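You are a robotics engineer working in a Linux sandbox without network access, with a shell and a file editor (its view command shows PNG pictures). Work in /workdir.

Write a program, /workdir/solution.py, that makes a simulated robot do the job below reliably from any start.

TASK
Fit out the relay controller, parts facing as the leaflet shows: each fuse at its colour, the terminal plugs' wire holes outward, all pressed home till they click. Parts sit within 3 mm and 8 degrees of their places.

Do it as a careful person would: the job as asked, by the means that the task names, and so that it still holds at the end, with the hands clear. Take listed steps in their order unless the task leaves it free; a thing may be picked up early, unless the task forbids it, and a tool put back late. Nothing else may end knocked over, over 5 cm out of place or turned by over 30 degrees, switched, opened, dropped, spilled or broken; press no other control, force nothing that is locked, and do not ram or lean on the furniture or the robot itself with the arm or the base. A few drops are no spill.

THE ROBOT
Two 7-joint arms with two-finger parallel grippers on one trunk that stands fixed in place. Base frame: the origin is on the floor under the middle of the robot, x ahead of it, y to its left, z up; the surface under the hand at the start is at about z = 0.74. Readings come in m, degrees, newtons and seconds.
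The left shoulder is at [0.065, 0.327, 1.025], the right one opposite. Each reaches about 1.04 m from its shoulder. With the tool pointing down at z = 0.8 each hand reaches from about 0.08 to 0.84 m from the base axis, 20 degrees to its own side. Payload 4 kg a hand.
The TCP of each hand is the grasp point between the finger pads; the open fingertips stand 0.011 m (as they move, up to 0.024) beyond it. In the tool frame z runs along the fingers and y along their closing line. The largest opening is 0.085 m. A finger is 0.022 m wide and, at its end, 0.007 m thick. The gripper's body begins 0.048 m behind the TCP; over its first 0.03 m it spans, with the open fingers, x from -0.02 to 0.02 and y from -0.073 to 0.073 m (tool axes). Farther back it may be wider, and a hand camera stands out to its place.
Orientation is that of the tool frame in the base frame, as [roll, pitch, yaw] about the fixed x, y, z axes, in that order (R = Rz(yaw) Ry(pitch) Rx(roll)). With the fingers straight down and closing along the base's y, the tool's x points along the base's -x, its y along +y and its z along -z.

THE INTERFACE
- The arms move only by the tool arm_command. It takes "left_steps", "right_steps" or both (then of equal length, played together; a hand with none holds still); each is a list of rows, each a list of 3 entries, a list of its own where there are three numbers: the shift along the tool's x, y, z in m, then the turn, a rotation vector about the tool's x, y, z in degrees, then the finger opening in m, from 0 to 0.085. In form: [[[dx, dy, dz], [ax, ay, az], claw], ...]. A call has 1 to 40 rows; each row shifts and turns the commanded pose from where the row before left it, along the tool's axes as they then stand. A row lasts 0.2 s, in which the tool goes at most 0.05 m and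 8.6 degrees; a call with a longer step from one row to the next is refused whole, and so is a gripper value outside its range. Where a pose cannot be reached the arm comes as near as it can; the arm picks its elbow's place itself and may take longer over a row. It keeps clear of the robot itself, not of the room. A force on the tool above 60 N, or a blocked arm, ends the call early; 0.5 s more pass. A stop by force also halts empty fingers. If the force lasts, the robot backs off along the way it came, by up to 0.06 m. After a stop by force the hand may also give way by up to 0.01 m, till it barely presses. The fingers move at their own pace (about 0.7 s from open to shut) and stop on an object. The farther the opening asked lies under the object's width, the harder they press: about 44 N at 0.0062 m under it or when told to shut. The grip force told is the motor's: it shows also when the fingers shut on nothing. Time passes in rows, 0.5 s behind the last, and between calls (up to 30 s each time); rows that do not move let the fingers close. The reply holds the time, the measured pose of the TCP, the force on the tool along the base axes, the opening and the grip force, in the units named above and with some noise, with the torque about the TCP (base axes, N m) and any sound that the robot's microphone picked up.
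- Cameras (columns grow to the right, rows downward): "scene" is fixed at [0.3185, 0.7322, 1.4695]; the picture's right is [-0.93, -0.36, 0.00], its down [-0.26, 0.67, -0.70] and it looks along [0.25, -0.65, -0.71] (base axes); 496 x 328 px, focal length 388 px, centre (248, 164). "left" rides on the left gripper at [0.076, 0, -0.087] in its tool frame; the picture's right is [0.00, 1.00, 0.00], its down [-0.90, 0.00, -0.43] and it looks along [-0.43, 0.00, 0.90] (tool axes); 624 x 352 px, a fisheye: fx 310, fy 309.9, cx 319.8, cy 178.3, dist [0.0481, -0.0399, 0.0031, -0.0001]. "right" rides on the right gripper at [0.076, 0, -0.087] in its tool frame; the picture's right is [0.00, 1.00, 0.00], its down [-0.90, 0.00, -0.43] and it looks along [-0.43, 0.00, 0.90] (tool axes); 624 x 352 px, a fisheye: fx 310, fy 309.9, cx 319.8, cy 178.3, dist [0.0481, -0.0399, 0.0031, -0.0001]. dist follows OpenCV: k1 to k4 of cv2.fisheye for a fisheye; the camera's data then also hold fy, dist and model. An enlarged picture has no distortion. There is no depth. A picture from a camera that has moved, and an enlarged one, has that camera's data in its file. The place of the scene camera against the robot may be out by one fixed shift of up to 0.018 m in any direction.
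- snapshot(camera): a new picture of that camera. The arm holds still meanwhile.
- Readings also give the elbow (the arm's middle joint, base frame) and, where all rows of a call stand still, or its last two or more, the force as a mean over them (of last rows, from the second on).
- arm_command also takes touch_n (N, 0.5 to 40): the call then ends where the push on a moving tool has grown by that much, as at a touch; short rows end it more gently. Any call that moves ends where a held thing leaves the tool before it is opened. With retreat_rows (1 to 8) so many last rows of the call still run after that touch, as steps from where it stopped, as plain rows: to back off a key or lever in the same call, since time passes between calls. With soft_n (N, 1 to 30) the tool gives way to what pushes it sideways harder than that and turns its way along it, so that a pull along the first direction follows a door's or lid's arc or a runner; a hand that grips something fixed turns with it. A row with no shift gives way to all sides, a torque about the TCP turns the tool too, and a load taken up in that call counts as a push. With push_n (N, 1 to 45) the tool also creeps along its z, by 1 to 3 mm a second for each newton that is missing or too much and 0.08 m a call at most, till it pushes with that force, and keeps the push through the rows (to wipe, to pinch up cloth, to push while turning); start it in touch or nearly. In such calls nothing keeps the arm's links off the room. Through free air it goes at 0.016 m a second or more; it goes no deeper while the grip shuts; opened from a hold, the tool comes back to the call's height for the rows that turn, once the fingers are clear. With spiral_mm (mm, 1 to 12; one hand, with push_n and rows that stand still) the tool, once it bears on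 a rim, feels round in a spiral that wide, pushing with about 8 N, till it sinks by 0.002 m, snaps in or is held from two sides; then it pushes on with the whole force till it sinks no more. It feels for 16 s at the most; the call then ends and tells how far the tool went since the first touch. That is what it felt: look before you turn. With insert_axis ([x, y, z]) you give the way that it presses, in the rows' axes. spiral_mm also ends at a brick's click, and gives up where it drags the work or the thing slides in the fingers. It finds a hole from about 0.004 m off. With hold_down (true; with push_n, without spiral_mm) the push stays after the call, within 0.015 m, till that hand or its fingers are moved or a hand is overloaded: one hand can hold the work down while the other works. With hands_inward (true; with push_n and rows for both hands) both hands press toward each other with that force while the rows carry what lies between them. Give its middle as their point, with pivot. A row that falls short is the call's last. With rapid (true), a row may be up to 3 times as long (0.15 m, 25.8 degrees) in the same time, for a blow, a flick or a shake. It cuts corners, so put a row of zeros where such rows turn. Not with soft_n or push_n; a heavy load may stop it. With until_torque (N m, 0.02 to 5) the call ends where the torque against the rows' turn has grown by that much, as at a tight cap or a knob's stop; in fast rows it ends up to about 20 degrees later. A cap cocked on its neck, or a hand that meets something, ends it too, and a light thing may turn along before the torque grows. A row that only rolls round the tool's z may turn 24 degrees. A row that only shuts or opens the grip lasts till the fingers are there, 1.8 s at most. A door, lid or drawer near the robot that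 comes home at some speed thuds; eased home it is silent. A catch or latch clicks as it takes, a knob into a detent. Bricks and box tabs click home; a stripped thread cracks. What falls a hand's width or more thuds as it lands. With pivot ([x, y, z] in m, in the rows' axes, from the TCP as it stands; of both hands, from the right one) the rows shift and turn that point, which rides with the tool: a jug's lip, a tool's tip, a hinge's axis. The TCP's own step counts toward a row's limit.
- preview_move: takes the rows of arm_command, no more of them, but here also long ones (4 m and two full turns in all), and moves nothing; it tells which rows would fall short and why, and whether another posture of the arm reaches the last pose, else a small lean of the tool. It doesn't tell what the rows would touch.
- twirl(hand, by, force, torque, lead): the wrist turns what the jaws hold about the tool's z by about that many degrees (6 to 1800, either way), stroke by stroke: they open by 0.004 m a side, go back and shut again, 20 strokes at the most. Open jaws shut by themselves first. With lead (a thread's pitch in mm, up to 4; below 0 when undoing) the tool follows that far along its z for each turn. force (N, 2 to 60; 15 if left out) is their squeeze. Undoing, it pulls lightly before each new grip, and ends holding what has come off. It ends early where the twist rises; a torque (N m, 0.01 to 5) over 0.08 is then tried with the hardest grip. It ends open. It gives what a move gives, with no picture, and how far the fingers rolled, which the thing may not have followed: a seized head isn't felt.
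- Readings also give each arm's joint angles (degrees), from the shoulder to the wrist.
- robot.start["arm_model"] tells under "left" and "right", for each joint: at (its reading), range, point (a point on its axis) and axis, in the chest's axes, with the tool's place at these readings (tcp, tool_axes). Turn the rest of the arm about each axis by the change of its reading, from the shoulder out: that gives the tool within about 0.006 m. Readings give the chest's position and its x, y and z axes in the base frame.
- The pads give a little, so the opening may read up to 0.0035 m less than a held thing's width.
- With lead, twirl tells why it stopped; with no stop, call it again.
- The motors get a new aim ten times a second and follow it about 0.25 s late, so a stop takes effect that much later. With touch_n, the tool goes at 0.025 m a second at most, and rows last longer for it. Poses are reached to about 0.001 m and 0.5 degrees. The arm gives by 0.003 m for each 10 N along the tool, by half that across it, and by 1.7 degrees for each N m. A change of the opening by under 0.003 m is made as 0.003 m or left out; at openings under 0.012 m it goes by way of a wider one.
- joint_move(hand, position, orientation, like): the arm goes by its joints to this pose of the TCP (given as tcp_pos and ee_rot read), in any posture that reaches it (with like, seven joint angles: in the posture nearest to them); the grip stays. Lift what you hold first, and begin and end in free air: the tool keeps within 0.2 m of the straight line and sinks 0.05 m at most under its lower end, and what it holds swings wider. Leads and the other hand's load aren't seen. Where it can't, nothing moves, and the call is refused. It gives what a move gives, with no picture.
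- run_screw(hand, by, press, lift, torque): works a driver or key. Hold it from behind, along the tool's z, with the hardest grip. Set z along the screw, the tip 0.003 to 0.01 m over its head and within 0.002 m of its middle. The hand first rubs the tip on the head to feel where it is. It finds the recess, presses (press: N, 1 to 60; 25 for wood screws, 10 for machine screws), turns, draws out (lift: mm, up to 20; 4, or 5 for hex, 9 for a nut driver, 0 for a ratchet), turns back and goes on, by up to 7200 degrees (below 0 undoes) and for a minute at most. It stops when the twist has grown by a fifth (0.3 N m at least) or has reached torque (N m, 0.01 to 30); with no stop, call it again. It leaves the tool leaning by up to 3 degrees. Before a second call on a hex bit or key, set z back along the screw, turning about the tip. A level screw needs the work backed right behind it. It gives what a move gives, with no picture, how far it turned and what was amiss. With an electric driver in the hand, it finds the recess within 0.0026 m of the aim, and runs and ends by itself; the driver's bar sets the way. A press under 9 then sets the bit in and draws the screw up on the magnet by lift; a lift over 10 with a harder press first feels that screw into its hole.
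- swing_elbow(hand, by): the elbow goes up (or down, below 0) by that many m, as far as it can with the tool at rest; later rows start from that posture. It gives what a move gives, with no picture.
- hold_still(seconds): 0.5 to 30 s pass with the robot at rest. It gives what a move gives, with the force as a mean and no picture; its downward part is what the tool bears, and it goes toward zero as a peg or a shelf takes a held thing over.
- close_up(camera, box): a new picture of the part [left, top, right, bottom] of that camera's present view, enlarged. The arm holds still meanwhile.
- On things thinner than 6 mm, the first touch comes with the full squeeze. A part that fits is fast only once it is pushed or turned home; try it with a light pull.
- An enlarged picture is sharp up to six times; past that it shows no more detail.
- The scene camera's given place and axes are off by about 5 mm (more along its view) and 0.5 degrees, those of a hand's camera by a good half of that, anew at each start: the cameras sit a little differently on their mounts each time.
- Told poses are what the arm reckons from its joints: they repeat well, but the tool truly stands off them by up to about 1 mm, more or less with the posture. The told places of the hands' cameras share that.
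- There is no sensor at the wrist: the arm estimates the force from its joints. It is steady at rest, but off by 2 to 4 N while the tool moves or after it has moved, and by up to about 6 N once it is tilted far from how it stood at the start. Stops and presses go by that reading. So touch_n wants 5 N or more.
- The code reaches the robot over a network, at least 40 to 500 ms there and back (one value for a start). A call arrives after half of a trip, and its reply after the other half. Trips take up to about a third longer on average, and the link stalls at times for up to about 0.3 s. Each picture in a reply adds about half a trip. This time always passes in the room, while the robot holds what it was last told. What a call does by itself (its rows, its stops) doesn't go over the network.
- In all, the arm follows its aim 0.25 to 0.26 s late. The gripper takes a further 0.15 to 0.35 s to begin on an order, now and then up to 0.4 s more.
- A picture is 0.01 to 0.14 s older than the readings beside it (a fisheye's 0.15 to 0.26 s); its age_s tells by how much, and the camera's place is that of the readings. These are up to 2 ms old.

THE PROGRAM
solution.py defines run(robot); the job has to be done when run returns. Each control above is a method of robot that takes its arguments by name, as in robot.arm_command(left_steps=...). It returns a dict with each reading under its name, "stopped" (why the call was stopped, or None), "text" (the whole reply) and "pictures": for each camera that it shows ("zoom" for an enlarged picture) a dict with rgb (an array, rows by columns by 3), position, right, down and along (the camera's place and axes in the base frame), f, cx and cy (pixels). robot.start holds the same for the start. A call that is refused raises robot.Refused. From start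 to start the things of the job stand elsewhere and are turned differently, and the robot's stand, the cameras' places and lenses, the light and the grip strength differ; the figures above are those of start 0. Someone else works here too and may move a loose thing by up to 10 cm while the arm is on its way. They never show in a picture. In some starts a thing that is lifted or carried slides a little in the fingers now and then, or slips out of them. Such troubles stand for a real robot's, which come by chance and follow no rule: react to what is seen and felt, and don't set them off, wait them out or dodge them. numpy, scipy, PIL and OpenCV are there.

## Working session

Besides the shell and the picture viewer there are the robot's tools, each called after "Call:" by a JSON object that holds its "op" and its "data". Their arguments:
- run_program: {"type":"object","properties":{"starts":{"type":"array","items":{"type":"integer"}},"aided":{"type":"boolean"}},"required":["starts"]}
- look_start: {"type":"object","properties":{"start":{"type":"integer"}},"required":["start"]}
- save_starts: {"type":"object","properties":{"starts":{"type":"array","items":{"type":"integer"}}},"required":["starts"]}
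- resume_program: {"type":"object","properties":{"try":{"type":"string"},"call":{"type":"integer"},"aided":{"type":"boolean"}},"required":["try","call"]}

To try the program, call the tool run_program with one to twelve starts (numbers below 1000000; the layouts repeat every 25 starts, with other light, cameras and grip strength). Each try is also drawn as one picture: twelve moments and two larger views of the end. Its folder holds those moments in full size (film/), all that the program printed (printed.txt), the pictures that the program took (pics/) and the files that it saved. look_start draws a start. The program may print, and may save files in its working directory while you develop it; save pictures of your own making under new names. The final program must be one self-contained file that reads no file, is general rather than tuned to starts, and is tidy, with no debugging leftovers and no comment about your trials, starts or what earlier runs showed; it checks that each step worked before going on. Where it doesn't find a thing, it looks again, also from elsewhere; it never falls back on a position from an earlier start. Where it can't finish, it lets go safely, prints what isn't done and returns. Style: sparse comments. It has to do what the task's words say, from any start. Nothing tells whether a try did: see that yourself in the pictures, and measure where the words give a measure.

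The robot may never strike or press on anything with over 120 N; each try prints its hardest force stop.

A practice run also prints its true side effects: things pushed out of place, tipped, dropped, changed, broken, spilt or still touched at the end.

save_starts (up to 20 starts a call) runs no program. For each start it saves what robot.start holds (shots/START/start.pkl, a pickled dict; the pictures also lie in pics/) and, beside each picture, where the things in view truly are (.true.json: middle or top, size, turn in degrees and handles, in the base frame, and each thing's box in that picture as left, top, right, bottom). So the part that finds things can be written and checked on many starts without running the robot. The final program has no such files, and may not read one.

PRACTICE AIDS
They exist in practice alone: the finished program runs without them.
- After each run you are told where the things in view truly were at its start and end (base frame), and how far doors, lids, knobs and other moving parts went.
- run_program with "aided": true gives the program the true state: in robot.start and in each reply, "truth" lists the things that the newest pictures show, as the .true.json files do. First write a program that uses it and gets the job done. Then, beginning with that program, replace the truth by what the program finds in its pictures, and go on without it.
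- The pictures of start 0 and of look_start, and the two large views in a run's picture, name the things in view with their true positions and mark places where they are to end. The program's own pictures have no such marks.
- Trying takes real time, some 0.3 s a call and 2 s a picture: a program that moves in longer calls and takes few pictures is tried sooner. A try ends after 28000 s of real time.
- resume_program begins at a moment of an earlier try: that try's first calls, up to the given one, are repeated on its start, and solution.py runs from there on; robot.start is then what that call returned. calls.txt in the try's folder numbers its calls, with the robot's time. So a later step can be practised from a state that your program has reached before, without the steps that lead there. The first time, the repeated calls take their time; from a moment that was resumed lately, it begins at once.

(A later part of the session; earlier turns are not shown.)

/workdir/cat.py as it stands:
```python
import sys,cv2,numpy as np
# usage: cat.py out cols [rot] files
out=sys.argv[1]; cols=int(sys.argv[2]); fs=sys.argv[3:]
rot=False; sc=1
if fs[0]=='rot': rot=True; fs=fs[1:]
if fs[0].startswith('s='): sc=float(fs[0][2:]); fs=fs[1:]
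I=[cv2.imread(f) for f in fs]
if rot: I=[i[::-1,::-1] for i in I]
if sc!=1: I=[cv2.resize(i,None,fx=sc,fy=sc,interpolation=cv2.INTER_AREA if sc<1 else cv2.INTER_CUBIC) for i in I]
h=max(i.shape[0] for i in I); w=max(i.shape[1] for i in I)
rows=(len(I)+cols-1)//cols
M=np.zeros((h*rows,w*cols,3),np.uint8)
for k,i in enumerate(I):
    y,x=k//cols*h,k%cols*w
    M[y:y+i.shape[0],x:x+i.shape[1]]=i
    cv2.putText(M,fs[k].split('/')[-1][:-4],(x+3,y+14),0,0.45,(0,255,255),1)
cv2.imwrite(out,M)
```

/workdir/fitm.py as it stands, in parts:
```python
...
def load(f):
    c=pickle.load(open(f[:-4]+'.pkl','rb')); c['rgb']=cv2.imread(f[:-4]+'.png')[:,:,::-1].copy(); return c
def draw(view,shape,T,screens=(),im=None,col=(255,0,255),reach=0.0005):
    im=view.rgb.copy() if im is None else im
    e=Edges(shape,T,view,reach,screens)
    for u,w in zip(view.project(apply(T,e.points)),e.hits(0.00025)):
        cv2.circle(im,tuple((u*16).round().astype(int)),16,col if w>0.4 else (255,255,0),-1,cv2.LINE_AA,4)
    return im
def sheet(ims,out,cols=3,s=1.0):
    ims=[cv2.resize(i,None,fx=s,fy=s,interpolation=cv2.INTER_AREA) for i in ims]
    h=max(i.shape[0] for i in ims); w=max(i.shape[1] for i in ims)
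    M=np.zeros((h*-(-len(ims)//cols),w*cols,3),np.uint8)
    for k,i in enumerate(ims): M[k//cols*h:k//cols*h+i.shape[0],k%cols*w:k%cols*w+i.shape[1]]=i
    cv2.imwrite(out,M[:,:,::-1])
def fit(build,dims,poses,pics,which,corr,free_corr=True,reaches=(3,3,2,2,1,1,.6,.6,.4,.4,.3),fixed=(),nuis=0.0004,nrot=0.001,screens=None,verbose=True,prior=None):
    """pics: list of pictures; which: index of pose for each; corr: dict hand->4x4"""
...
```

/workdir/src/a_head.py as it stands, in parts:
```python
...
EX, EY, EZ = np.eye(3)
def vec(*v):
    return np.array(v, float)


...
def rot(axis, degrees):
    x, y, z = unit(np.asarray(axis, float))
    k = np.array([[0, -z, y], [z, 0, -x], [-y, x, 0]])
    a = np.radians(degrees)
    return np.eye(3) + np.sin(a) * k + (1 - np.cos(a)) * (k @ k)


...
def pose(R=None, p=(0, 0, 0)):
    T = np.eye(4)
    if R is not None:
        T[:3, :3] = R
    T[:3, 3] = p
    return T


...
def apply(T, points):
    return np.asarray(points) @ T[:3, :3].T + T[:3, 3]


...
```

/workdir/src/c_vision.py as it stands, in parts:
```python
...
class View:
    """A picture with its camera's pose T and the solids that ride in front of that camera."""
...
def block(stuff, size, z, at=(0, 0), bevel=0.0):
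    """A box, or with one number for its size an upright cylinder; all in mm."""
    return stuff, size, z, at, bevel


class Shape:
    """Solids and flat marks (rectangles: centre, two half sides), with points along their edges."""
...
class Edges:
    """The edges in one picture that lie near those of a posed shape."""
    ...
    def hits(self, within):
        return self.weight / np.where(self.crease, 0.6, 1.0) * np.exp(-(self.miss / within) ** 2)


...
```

View /workdir/v/a.png

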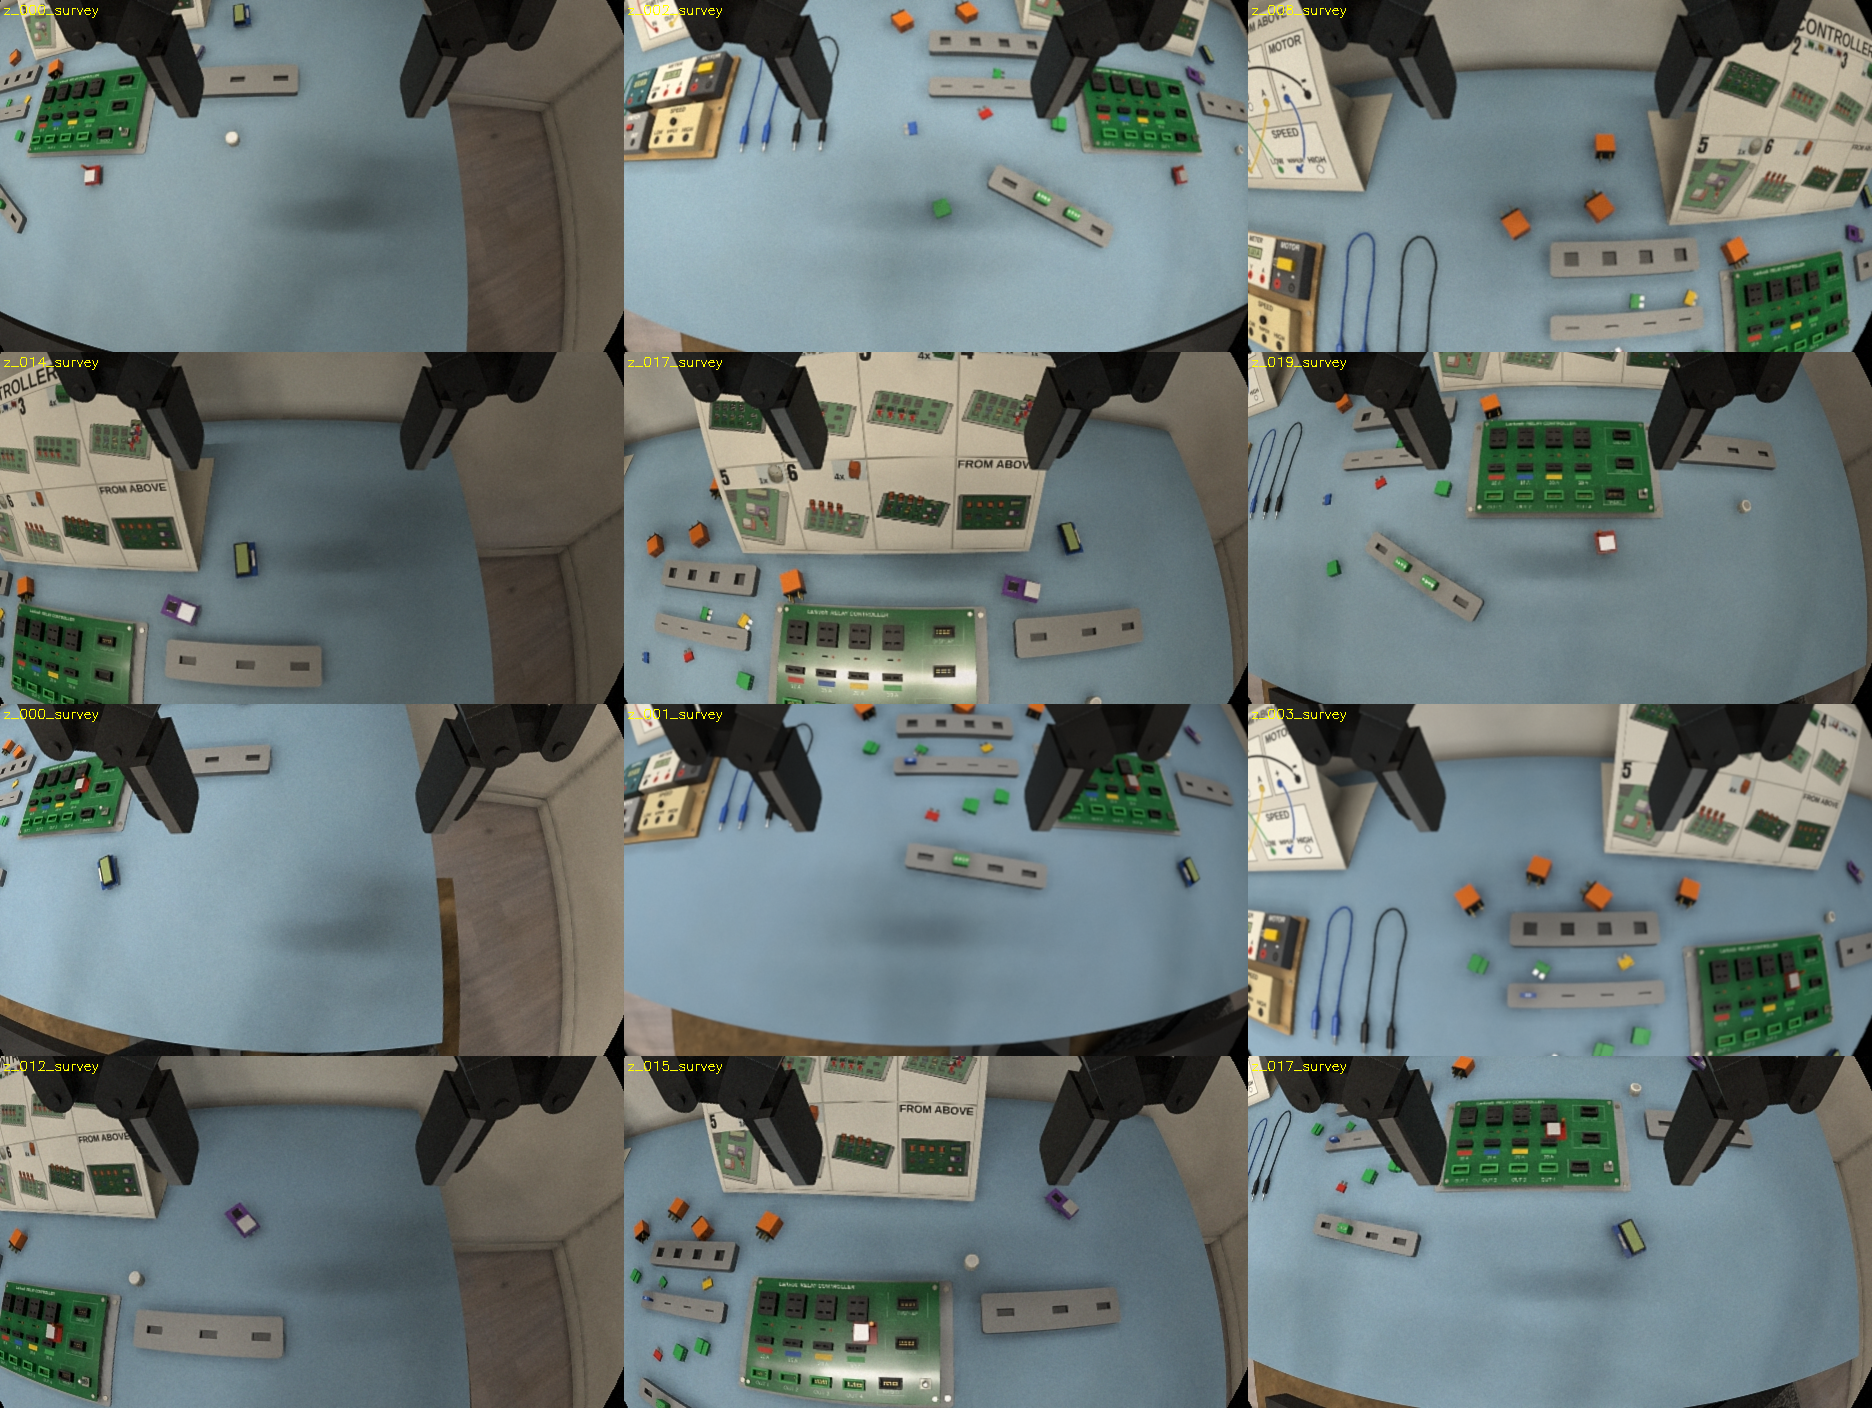

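View /workdir/v/b.png

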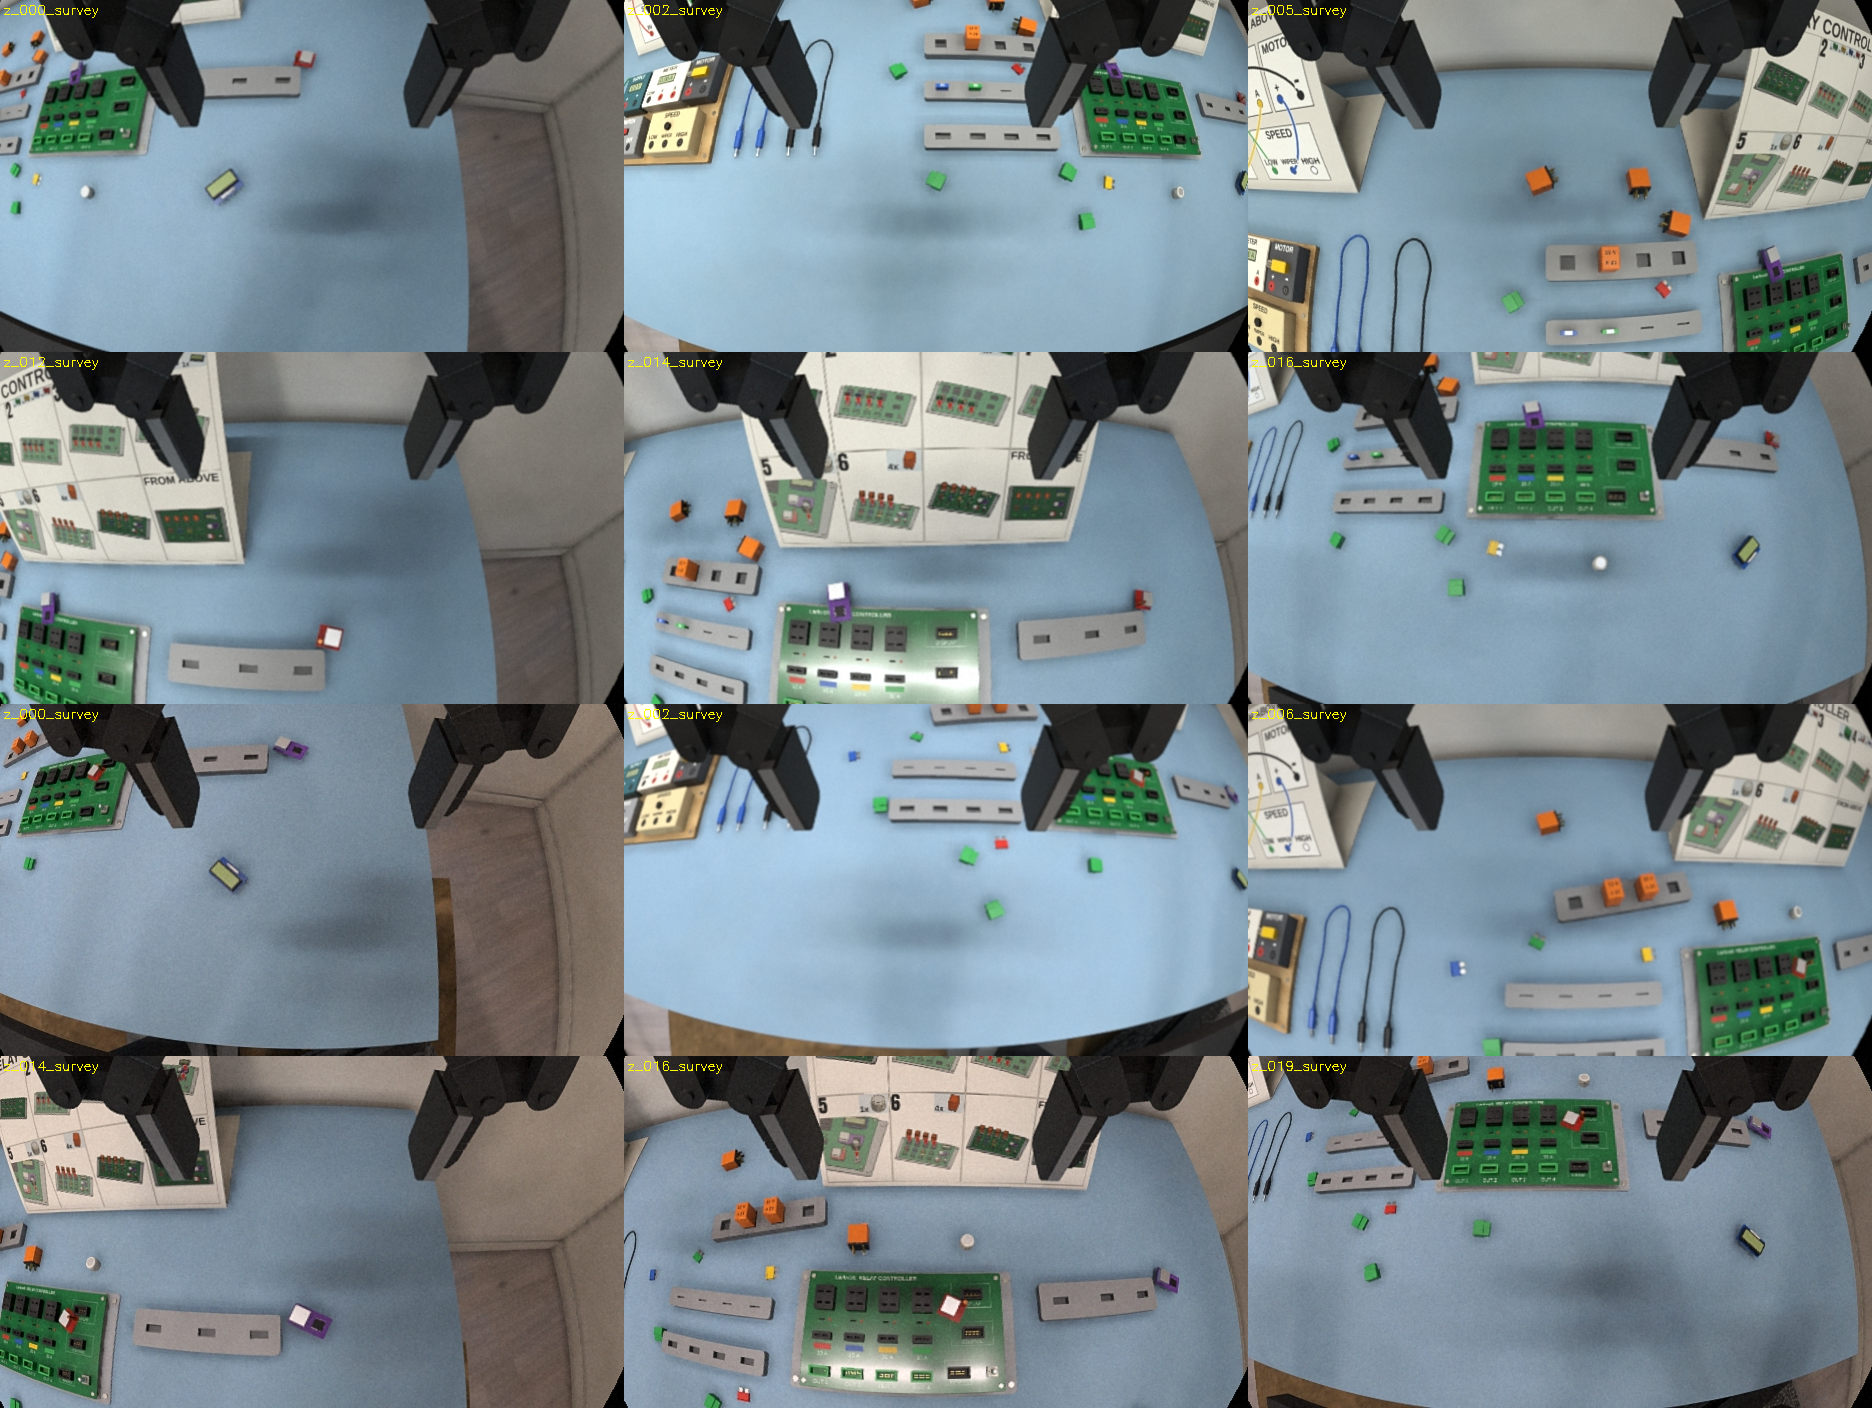

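```bash
cd /workdir && python3 cat.py v/a.png 8 rot s=0.38 runs/007_start{10,14,19}/z_*part.png && python3 cat.py v/b.png 8 rot s=0.38 runs/007_start{1,2,3}/z_*part.png
```

```text
(no output)
```

View /workdir/v/a.png

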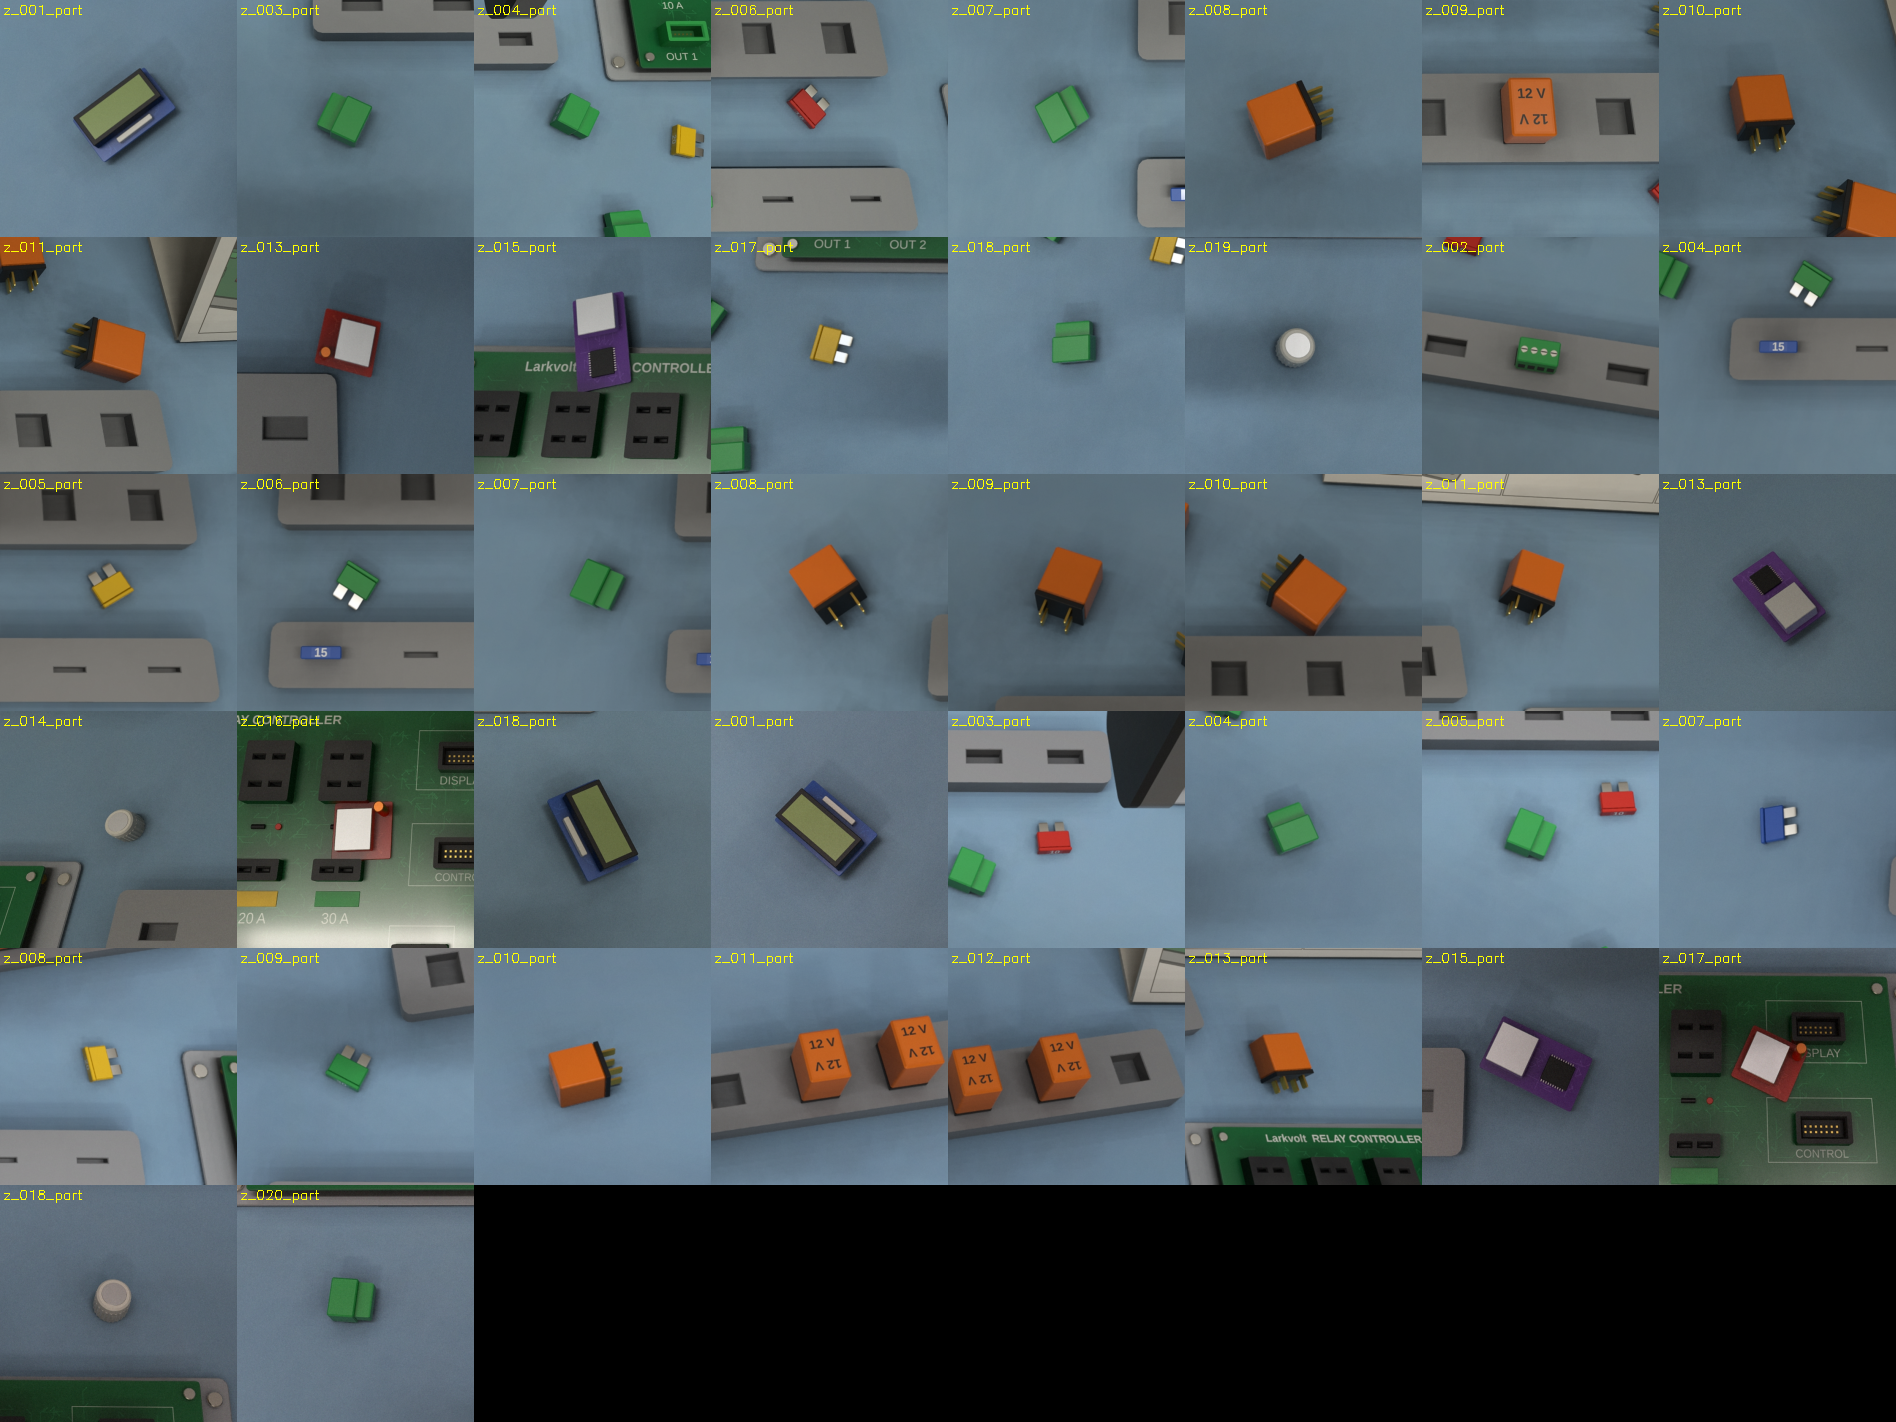

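View /workdir/v/b.png

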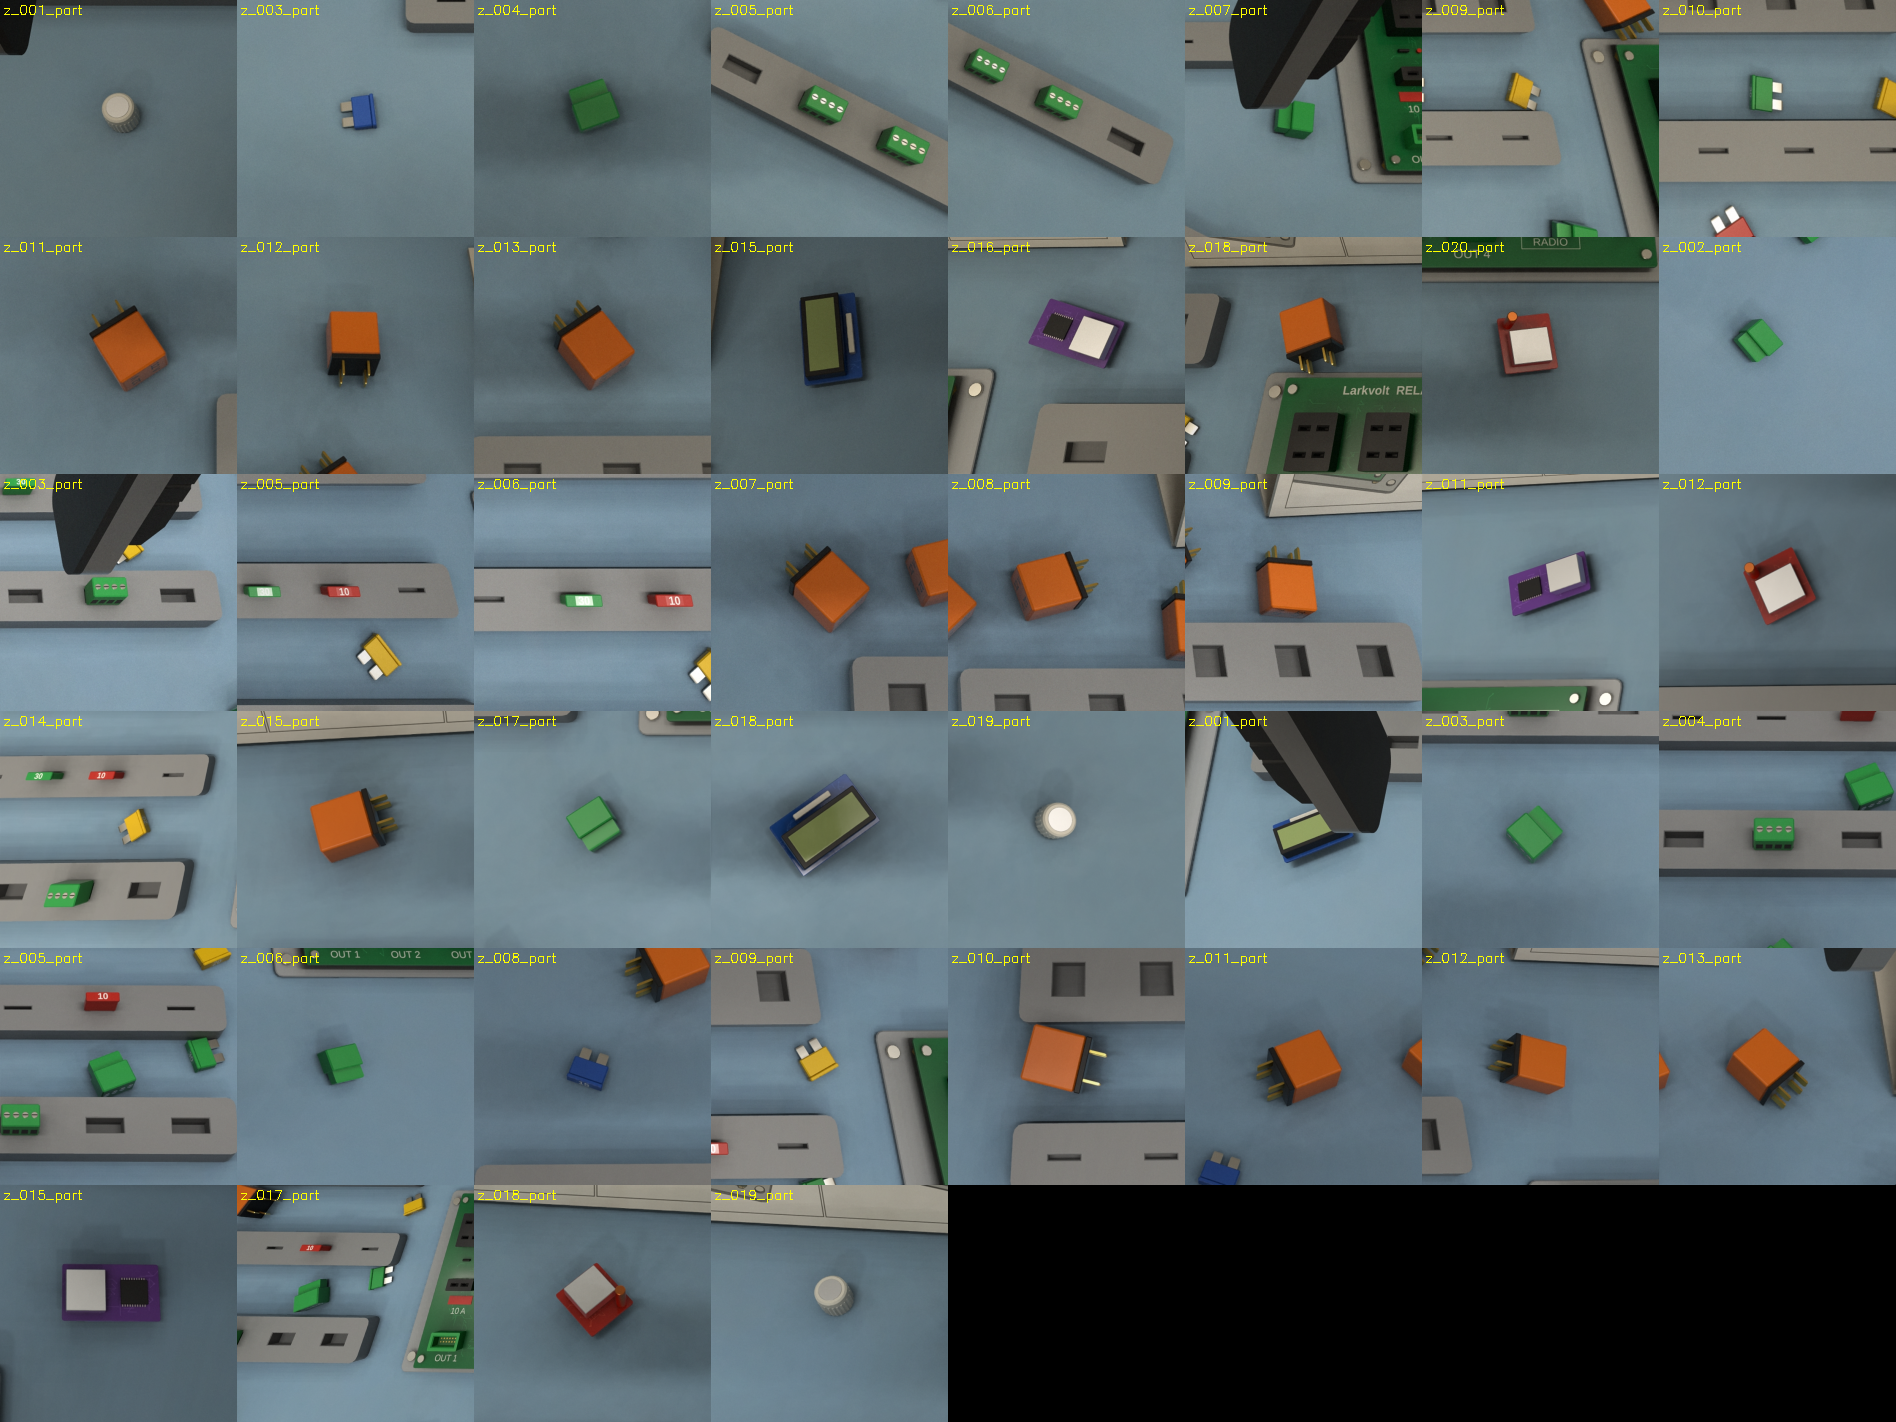

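```bash
cd /workdir && cat > fit_parts.py <<'E'
exec(open('fitm.py').read())
_,_,corr=pickle.load(open('board_fit3.pkl','rb'))
def flat(x,y,z,w,h): return ((x,y,z),(w/2,0,0),(0,h/2,0))
G=lambda d:(lambda *k:[d[i] for i in k])
def fuse(d):
    g=G(d)
    return Shape([block('c',g('w','t'),(0,d['h']),bevel=0.4),block('c',g('cw','ct'),(d['h'],d['H']),bevel=0.4)]+[block('m',g('bw','bt'),(-d['bl'],0),(s*d['bx'],0)) for s in(1,-1)],spacing=0.6)
def plug(d):
    g=G(d)
    return Shape([block('c',g('w','t'),(0,d['H']),bevel=0.5),block('c',g('bw','bt'),(-d['bl'],0),(0,d['by']),0.4)]+[block('m',d['sd'],(d['H'],d['H']+.1),(i*d['sp'],d['sy'])) for i in(-1.5,-.5,.5,1.5)],spacing=0.6)
def relay(d):
    g=G(d)
    return Shape([block('k',g('w','t'),(0,d['h']),bevel=0.3),block('c',g('cw','ct'),(d['h'],d['H']),bevel=1.0)]+[block('m',g('bw','bt'),(-d['bl'],0),(s*d['bx'],t*d['by'])) for s in(1,-1) for t in(1,-1)],spacing=0.8)
def radio(d):
    g=G(d)
    return Shape([block('k',(20,8.5),(-8,0)),block('c',g('w','t'),(0,d['h']),bevel=0.2),block('m',g('cw','ct'),(d['h'],d['H']),g('cx','cy'),0.3),block('o',d['ad'],(d['h'],d['aH']),g('ax','ay'),0.3)],spacing=0.8)
def control(d):
    g=G(d)
    return Shape([block('k',(20,8.5),(-8,0)),block('c',g('w','t'),(0,d['h']),bevel=0.2),block('m',g('cw','ct'),(d['h'],d['H']),g('cx','cy'),0.3),block('k',g('kw','kt'),(d['h'],d['kH']),g('kx','ky'),0.1)],spacing=0.8)
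def display(d):
    g=G(d)
    return Shape([block('k',(20,8.5),(-8,0)),block('c',g('w','t'),(0,d['h']),bevel=0.2),block('k',g('cw','ct'),(d['h'],d['H']),g('cx','cy'),0.3),block('m',g('kw','kt'),(d['h'],d['kH']),g('kx','ky'),0.3)],[flat(*g('lx','ly','H','lw','lt'))],spacing=0.8)
def knob(d):
    return Shape([block('w',d['d'],(0,d['h']),bevel=0.2),block('w',d['cd'],(d['h'],d['H']),bevel=1.0),block('m',d['md'],(d['H'],d['H']+.1))],spacing=0.8)
M=dict(
fuse=(fuse,dict(w=18,t=4.6,h=10.5,cw=19,ct=5.6,H=12.5,bw=5.2,bt=.8,bl=6.5,bx=4.6),[('005',range(4,10),(.56,.437,.7425),'y'),('005',range(10,16),(.58,.279,.754),'z')]),
plug=(plug,dict(w=21,t=13,H=14,bw=19,bt=8,bl=8,by=0,sd=3.6,sp=5,sy=0),[('004',range(8,13),(.451,.06,.7465),'y')]),
relay=(relay,dict(w=21,t=27,h=2.5,cw=20,ct=26,H=30,bw=4.8,bt=.8,bl=10,bx=5.1,by=6.9),[('005',range(16,22),(.665,.231,.765),'z'),('005',range(22,28),(.738,.317,.7505),'x')]),
radio=(radio,dict(w=30,t=28,h=1.6,cw=18,ct=18,H=9,cx=-2,cy=-2,ad=4.4,aH=21,ax=11,ay=10),[('004',range(13,18),(.356,-.022,.7545),'z')]),
control=(control,dict(w=50,t=28,h=1.6,cw=20,ct=20,H=11,cx=-12,cy=0,kw=13,kt=13,kH=3.5,kx=12,ky=0),[('004',range(18,23),(.654,-.198,.7495),'z')]),
display=(display,dict(w=48,t=30,h=1.6,cw=42,ct=20,H=11,cx=0,cy=-3,kw=20,kt=3,kH=4.5,kx=0,ky=11.5,lx=0,ly=-3,lw=37,lt=15),[('004',range(28,33),(.691,.074,.7495),'z')]),
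knob=(knob,dict(d=19,h=11,cd=18,H=16,md=13),[('004',range(23,28),(.705,-.342,.748),'z')]))
UP=dict(z=np.eye(3),y=rot(EX,90),x=rot(EY,-90))
if __name__=='__main__':
  out={}
  try: out=pickle.load(open('parts_fit.pkl','rb'))
  except Exception: pass
  for name in sys.argv[1:]:
    build,d,sets=M[name]; sh=build(d); pics=[];which=[];poses=[]
    for k,(run,ids,c,up) in enumerate(sets):
        ps=[load(glob.glob(f'runs/{run}_start0/z_{i:03d}_*.pkl')[0]) for i in ids]
        vs=[View(p,corr[p['hand']]) for p in ps]
        best=[]
        for yaw in range(0,360,5):
            R=rot(EZ,yaw)@UP[up]; T=pose(R,vec(*c)-R@sh.middle)
            best.append((sum(Edges(sh,T,v,0.002,every=2).hits(0.0012).mean() for v in vs[:4]),yaw,T))
        s,yaw,T=max(best,key=lambda b:b[0]); print(name,s,yaw)
        poses.append(T); pics+=ps; which+=[k]*len(ps)
    d,poses,_,views,sh=fit(build,d,poses,pics,which,corr,free_corr=False,reaches=(2.5,2.5,2,2,1.5,1.5,1,1,.7,.7,.5,.5,.4,.3),nuis=0.0006)
    print([apply(P,sh.middle)*1000 for P in poses],(sh.hi-sh.lo)*1000,[apply(P,sh.corners)[:,2].min()*1000 for P in poses])
    out[name]=(d,poses)
    sheet([draw(v,sh,poses[w]) for v,w in zip(views,which)],f'v/{name}.png',4 if len(views)>6 else 3,0.75)
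  pickle.dump(out,open('parts_fit.pkl','wb'))
E
time python3 fit_parts.py fuse plug relay radio control display knob | grep -v '  view'
```

```text
fuse 3.448685926888392 305
fuse 2.9497015046827006 270
{'w': 18.19, 't': 4.68, 'h': 10.0, 'cw': 18.64, 'ct': 5.1, 'H': 12.26, 'bw': 5.29, 'bt': 0.01, 'bl': 6.82, 'bx': 4.64}
pose [562.86 437.88 742.48] [ 90.2    0.16 -56.56]
pose [580.42 278.3  751.19] [  0.09   0.31 -90.19]
[array([560.59, 436.39, 742.47]), array([580.42, 278.29, 753.91])] [18.64  5.1  19.08] [np.float64(739.8631839989764), np.float64(744.3300197980542)]
plug 2.8778461459889035 175
{'w': 20.9, 't': 12.26, 'H': 13.72, 'bw': 18.87, 'bt': 6.92, 'bl': 7.86, 'by': 0.0, 'sd': 3.55, 'sp': 4.94, 'sy': 0.37}
pose [450.28  57.48 745.6 ] [ 90.68   0.91 172.  ]
[array([450.69,  60.43, 745.57])] [20.9  12.26 21.68] [np.float64(739.1412619659696)]
relay 2.8149607059462634 90
relay 2.942799019190735 350
{'w': 20.78, 't': 26.34, 'h': 3.07, 'cw': 20.63, 'ct': 26.53, 'H': 30.78, 'bw': 4.82, 'bt': 1.29, 'bl': 8.83, 'bx': 5.08, 'by': 7.0}
pose [665.63 229.67 753.91] [-0.36  1.87 90.23]
pose [749.37 314.21 750.32] [ 106.34  -89.39 -115.59]
[array([665.56, 230.03, 764.88]), array([738.53, 315.98, 750.28])] [20.78 26.53 39.61] [np.float64(744.7956491522755), np.float64(739.7777441708615)]
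radio 2.745704445840964 125
{'w': 29.68, 't': 27.8, 'h': 1.45, 'cw': 18.02, 'ct': 20.02, 'H': 9.22, 'cx': -3.07, 'cy': 0.01, 'ad': 4.97, 'aH': 19.58, 'ax': 10.82, 'ay': 8.95}
pose [355.76 -22.22 747.64] [ -0.06   0.36 125.28]
[array([355.73, -22.2 , 753.43])] [29.68 27.8  27.58] [np.float64(739.5711754693361)]
control 2.9599845508353786 70
{'w': 49.31, 't': 27.6, 'h': 1.49, 'cw': 19.91, 'ct': 19.91, 'H': 9.11, 'cx': -12.94, 'cy': -0.07, 'kw': 13.81, 'kt': 11.79, 'kH': 2.69, 'kx': 11.78, 'ky': -0.06}
pose [ 653.62 -197.15  748.38] [-0.43  0.25 71.18]
[array([ 653.62, -197.15,  748.93])] [49.31 27.6  17.11] [np.float64(740.3016998215319)]
display 3.009327474147418 130
{'w': 47.38, 't': 29.55, 'h': 1.47, 'cw': 43.34, 'ct': 19.69, 'H': 9.3, 'cx': -0.02, 'cy': -3.03, 'kw': 21.56, 'kt': 2.91, 'kH': 5.33, 'kx': 0.02, 'ky': 10.89, 'lx': -0.19, 'ly': -3.06, 'lw': 38.55, 'lt': 14.88}
pose [691.38  74.2  748.6 ] [ -0.18   0.22 132.19]
[array([691.38,  74.2 , 749.25])] [47.38 29.55 17.3 ] [np.float64(740.5459743096505)]
knob 2.9779390365464247 145
{'d': 18.89, 'h': 13.82, 'cd': 18.0, 'H': 15.54, 'md': 12.88}
pose [ 705.29 -341.52  738.87] [  0.03  -0.23 152.59]
[array([ 705.32, -341.53,  746.69])] [18.89 18.89 15.64] [np.float64(738.8289794078163)]
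real	0m19.861s
user	0m29.025s
sys	0m0.154s
```

```bash
cd /workdir && python3 - <<'E'
import cv2,numpy as np
I=[cv2.imread(f'v/{n}.png') for n in('fuse','plug','radio','control','display','knob','relay')]
cv2.imwrite('v/a.png',np.vstack([I[0][:468*2,:468*4],I[6][468:468*2,:468*4],I[6][468*2:,:468*4]]))
cv2.imwrite('v/b.png',np.vstack([np.hstack([i[:468,:468*3],i[468:,:468]]) for i in I[1:6]]))
E
```

```text
(no output)
```

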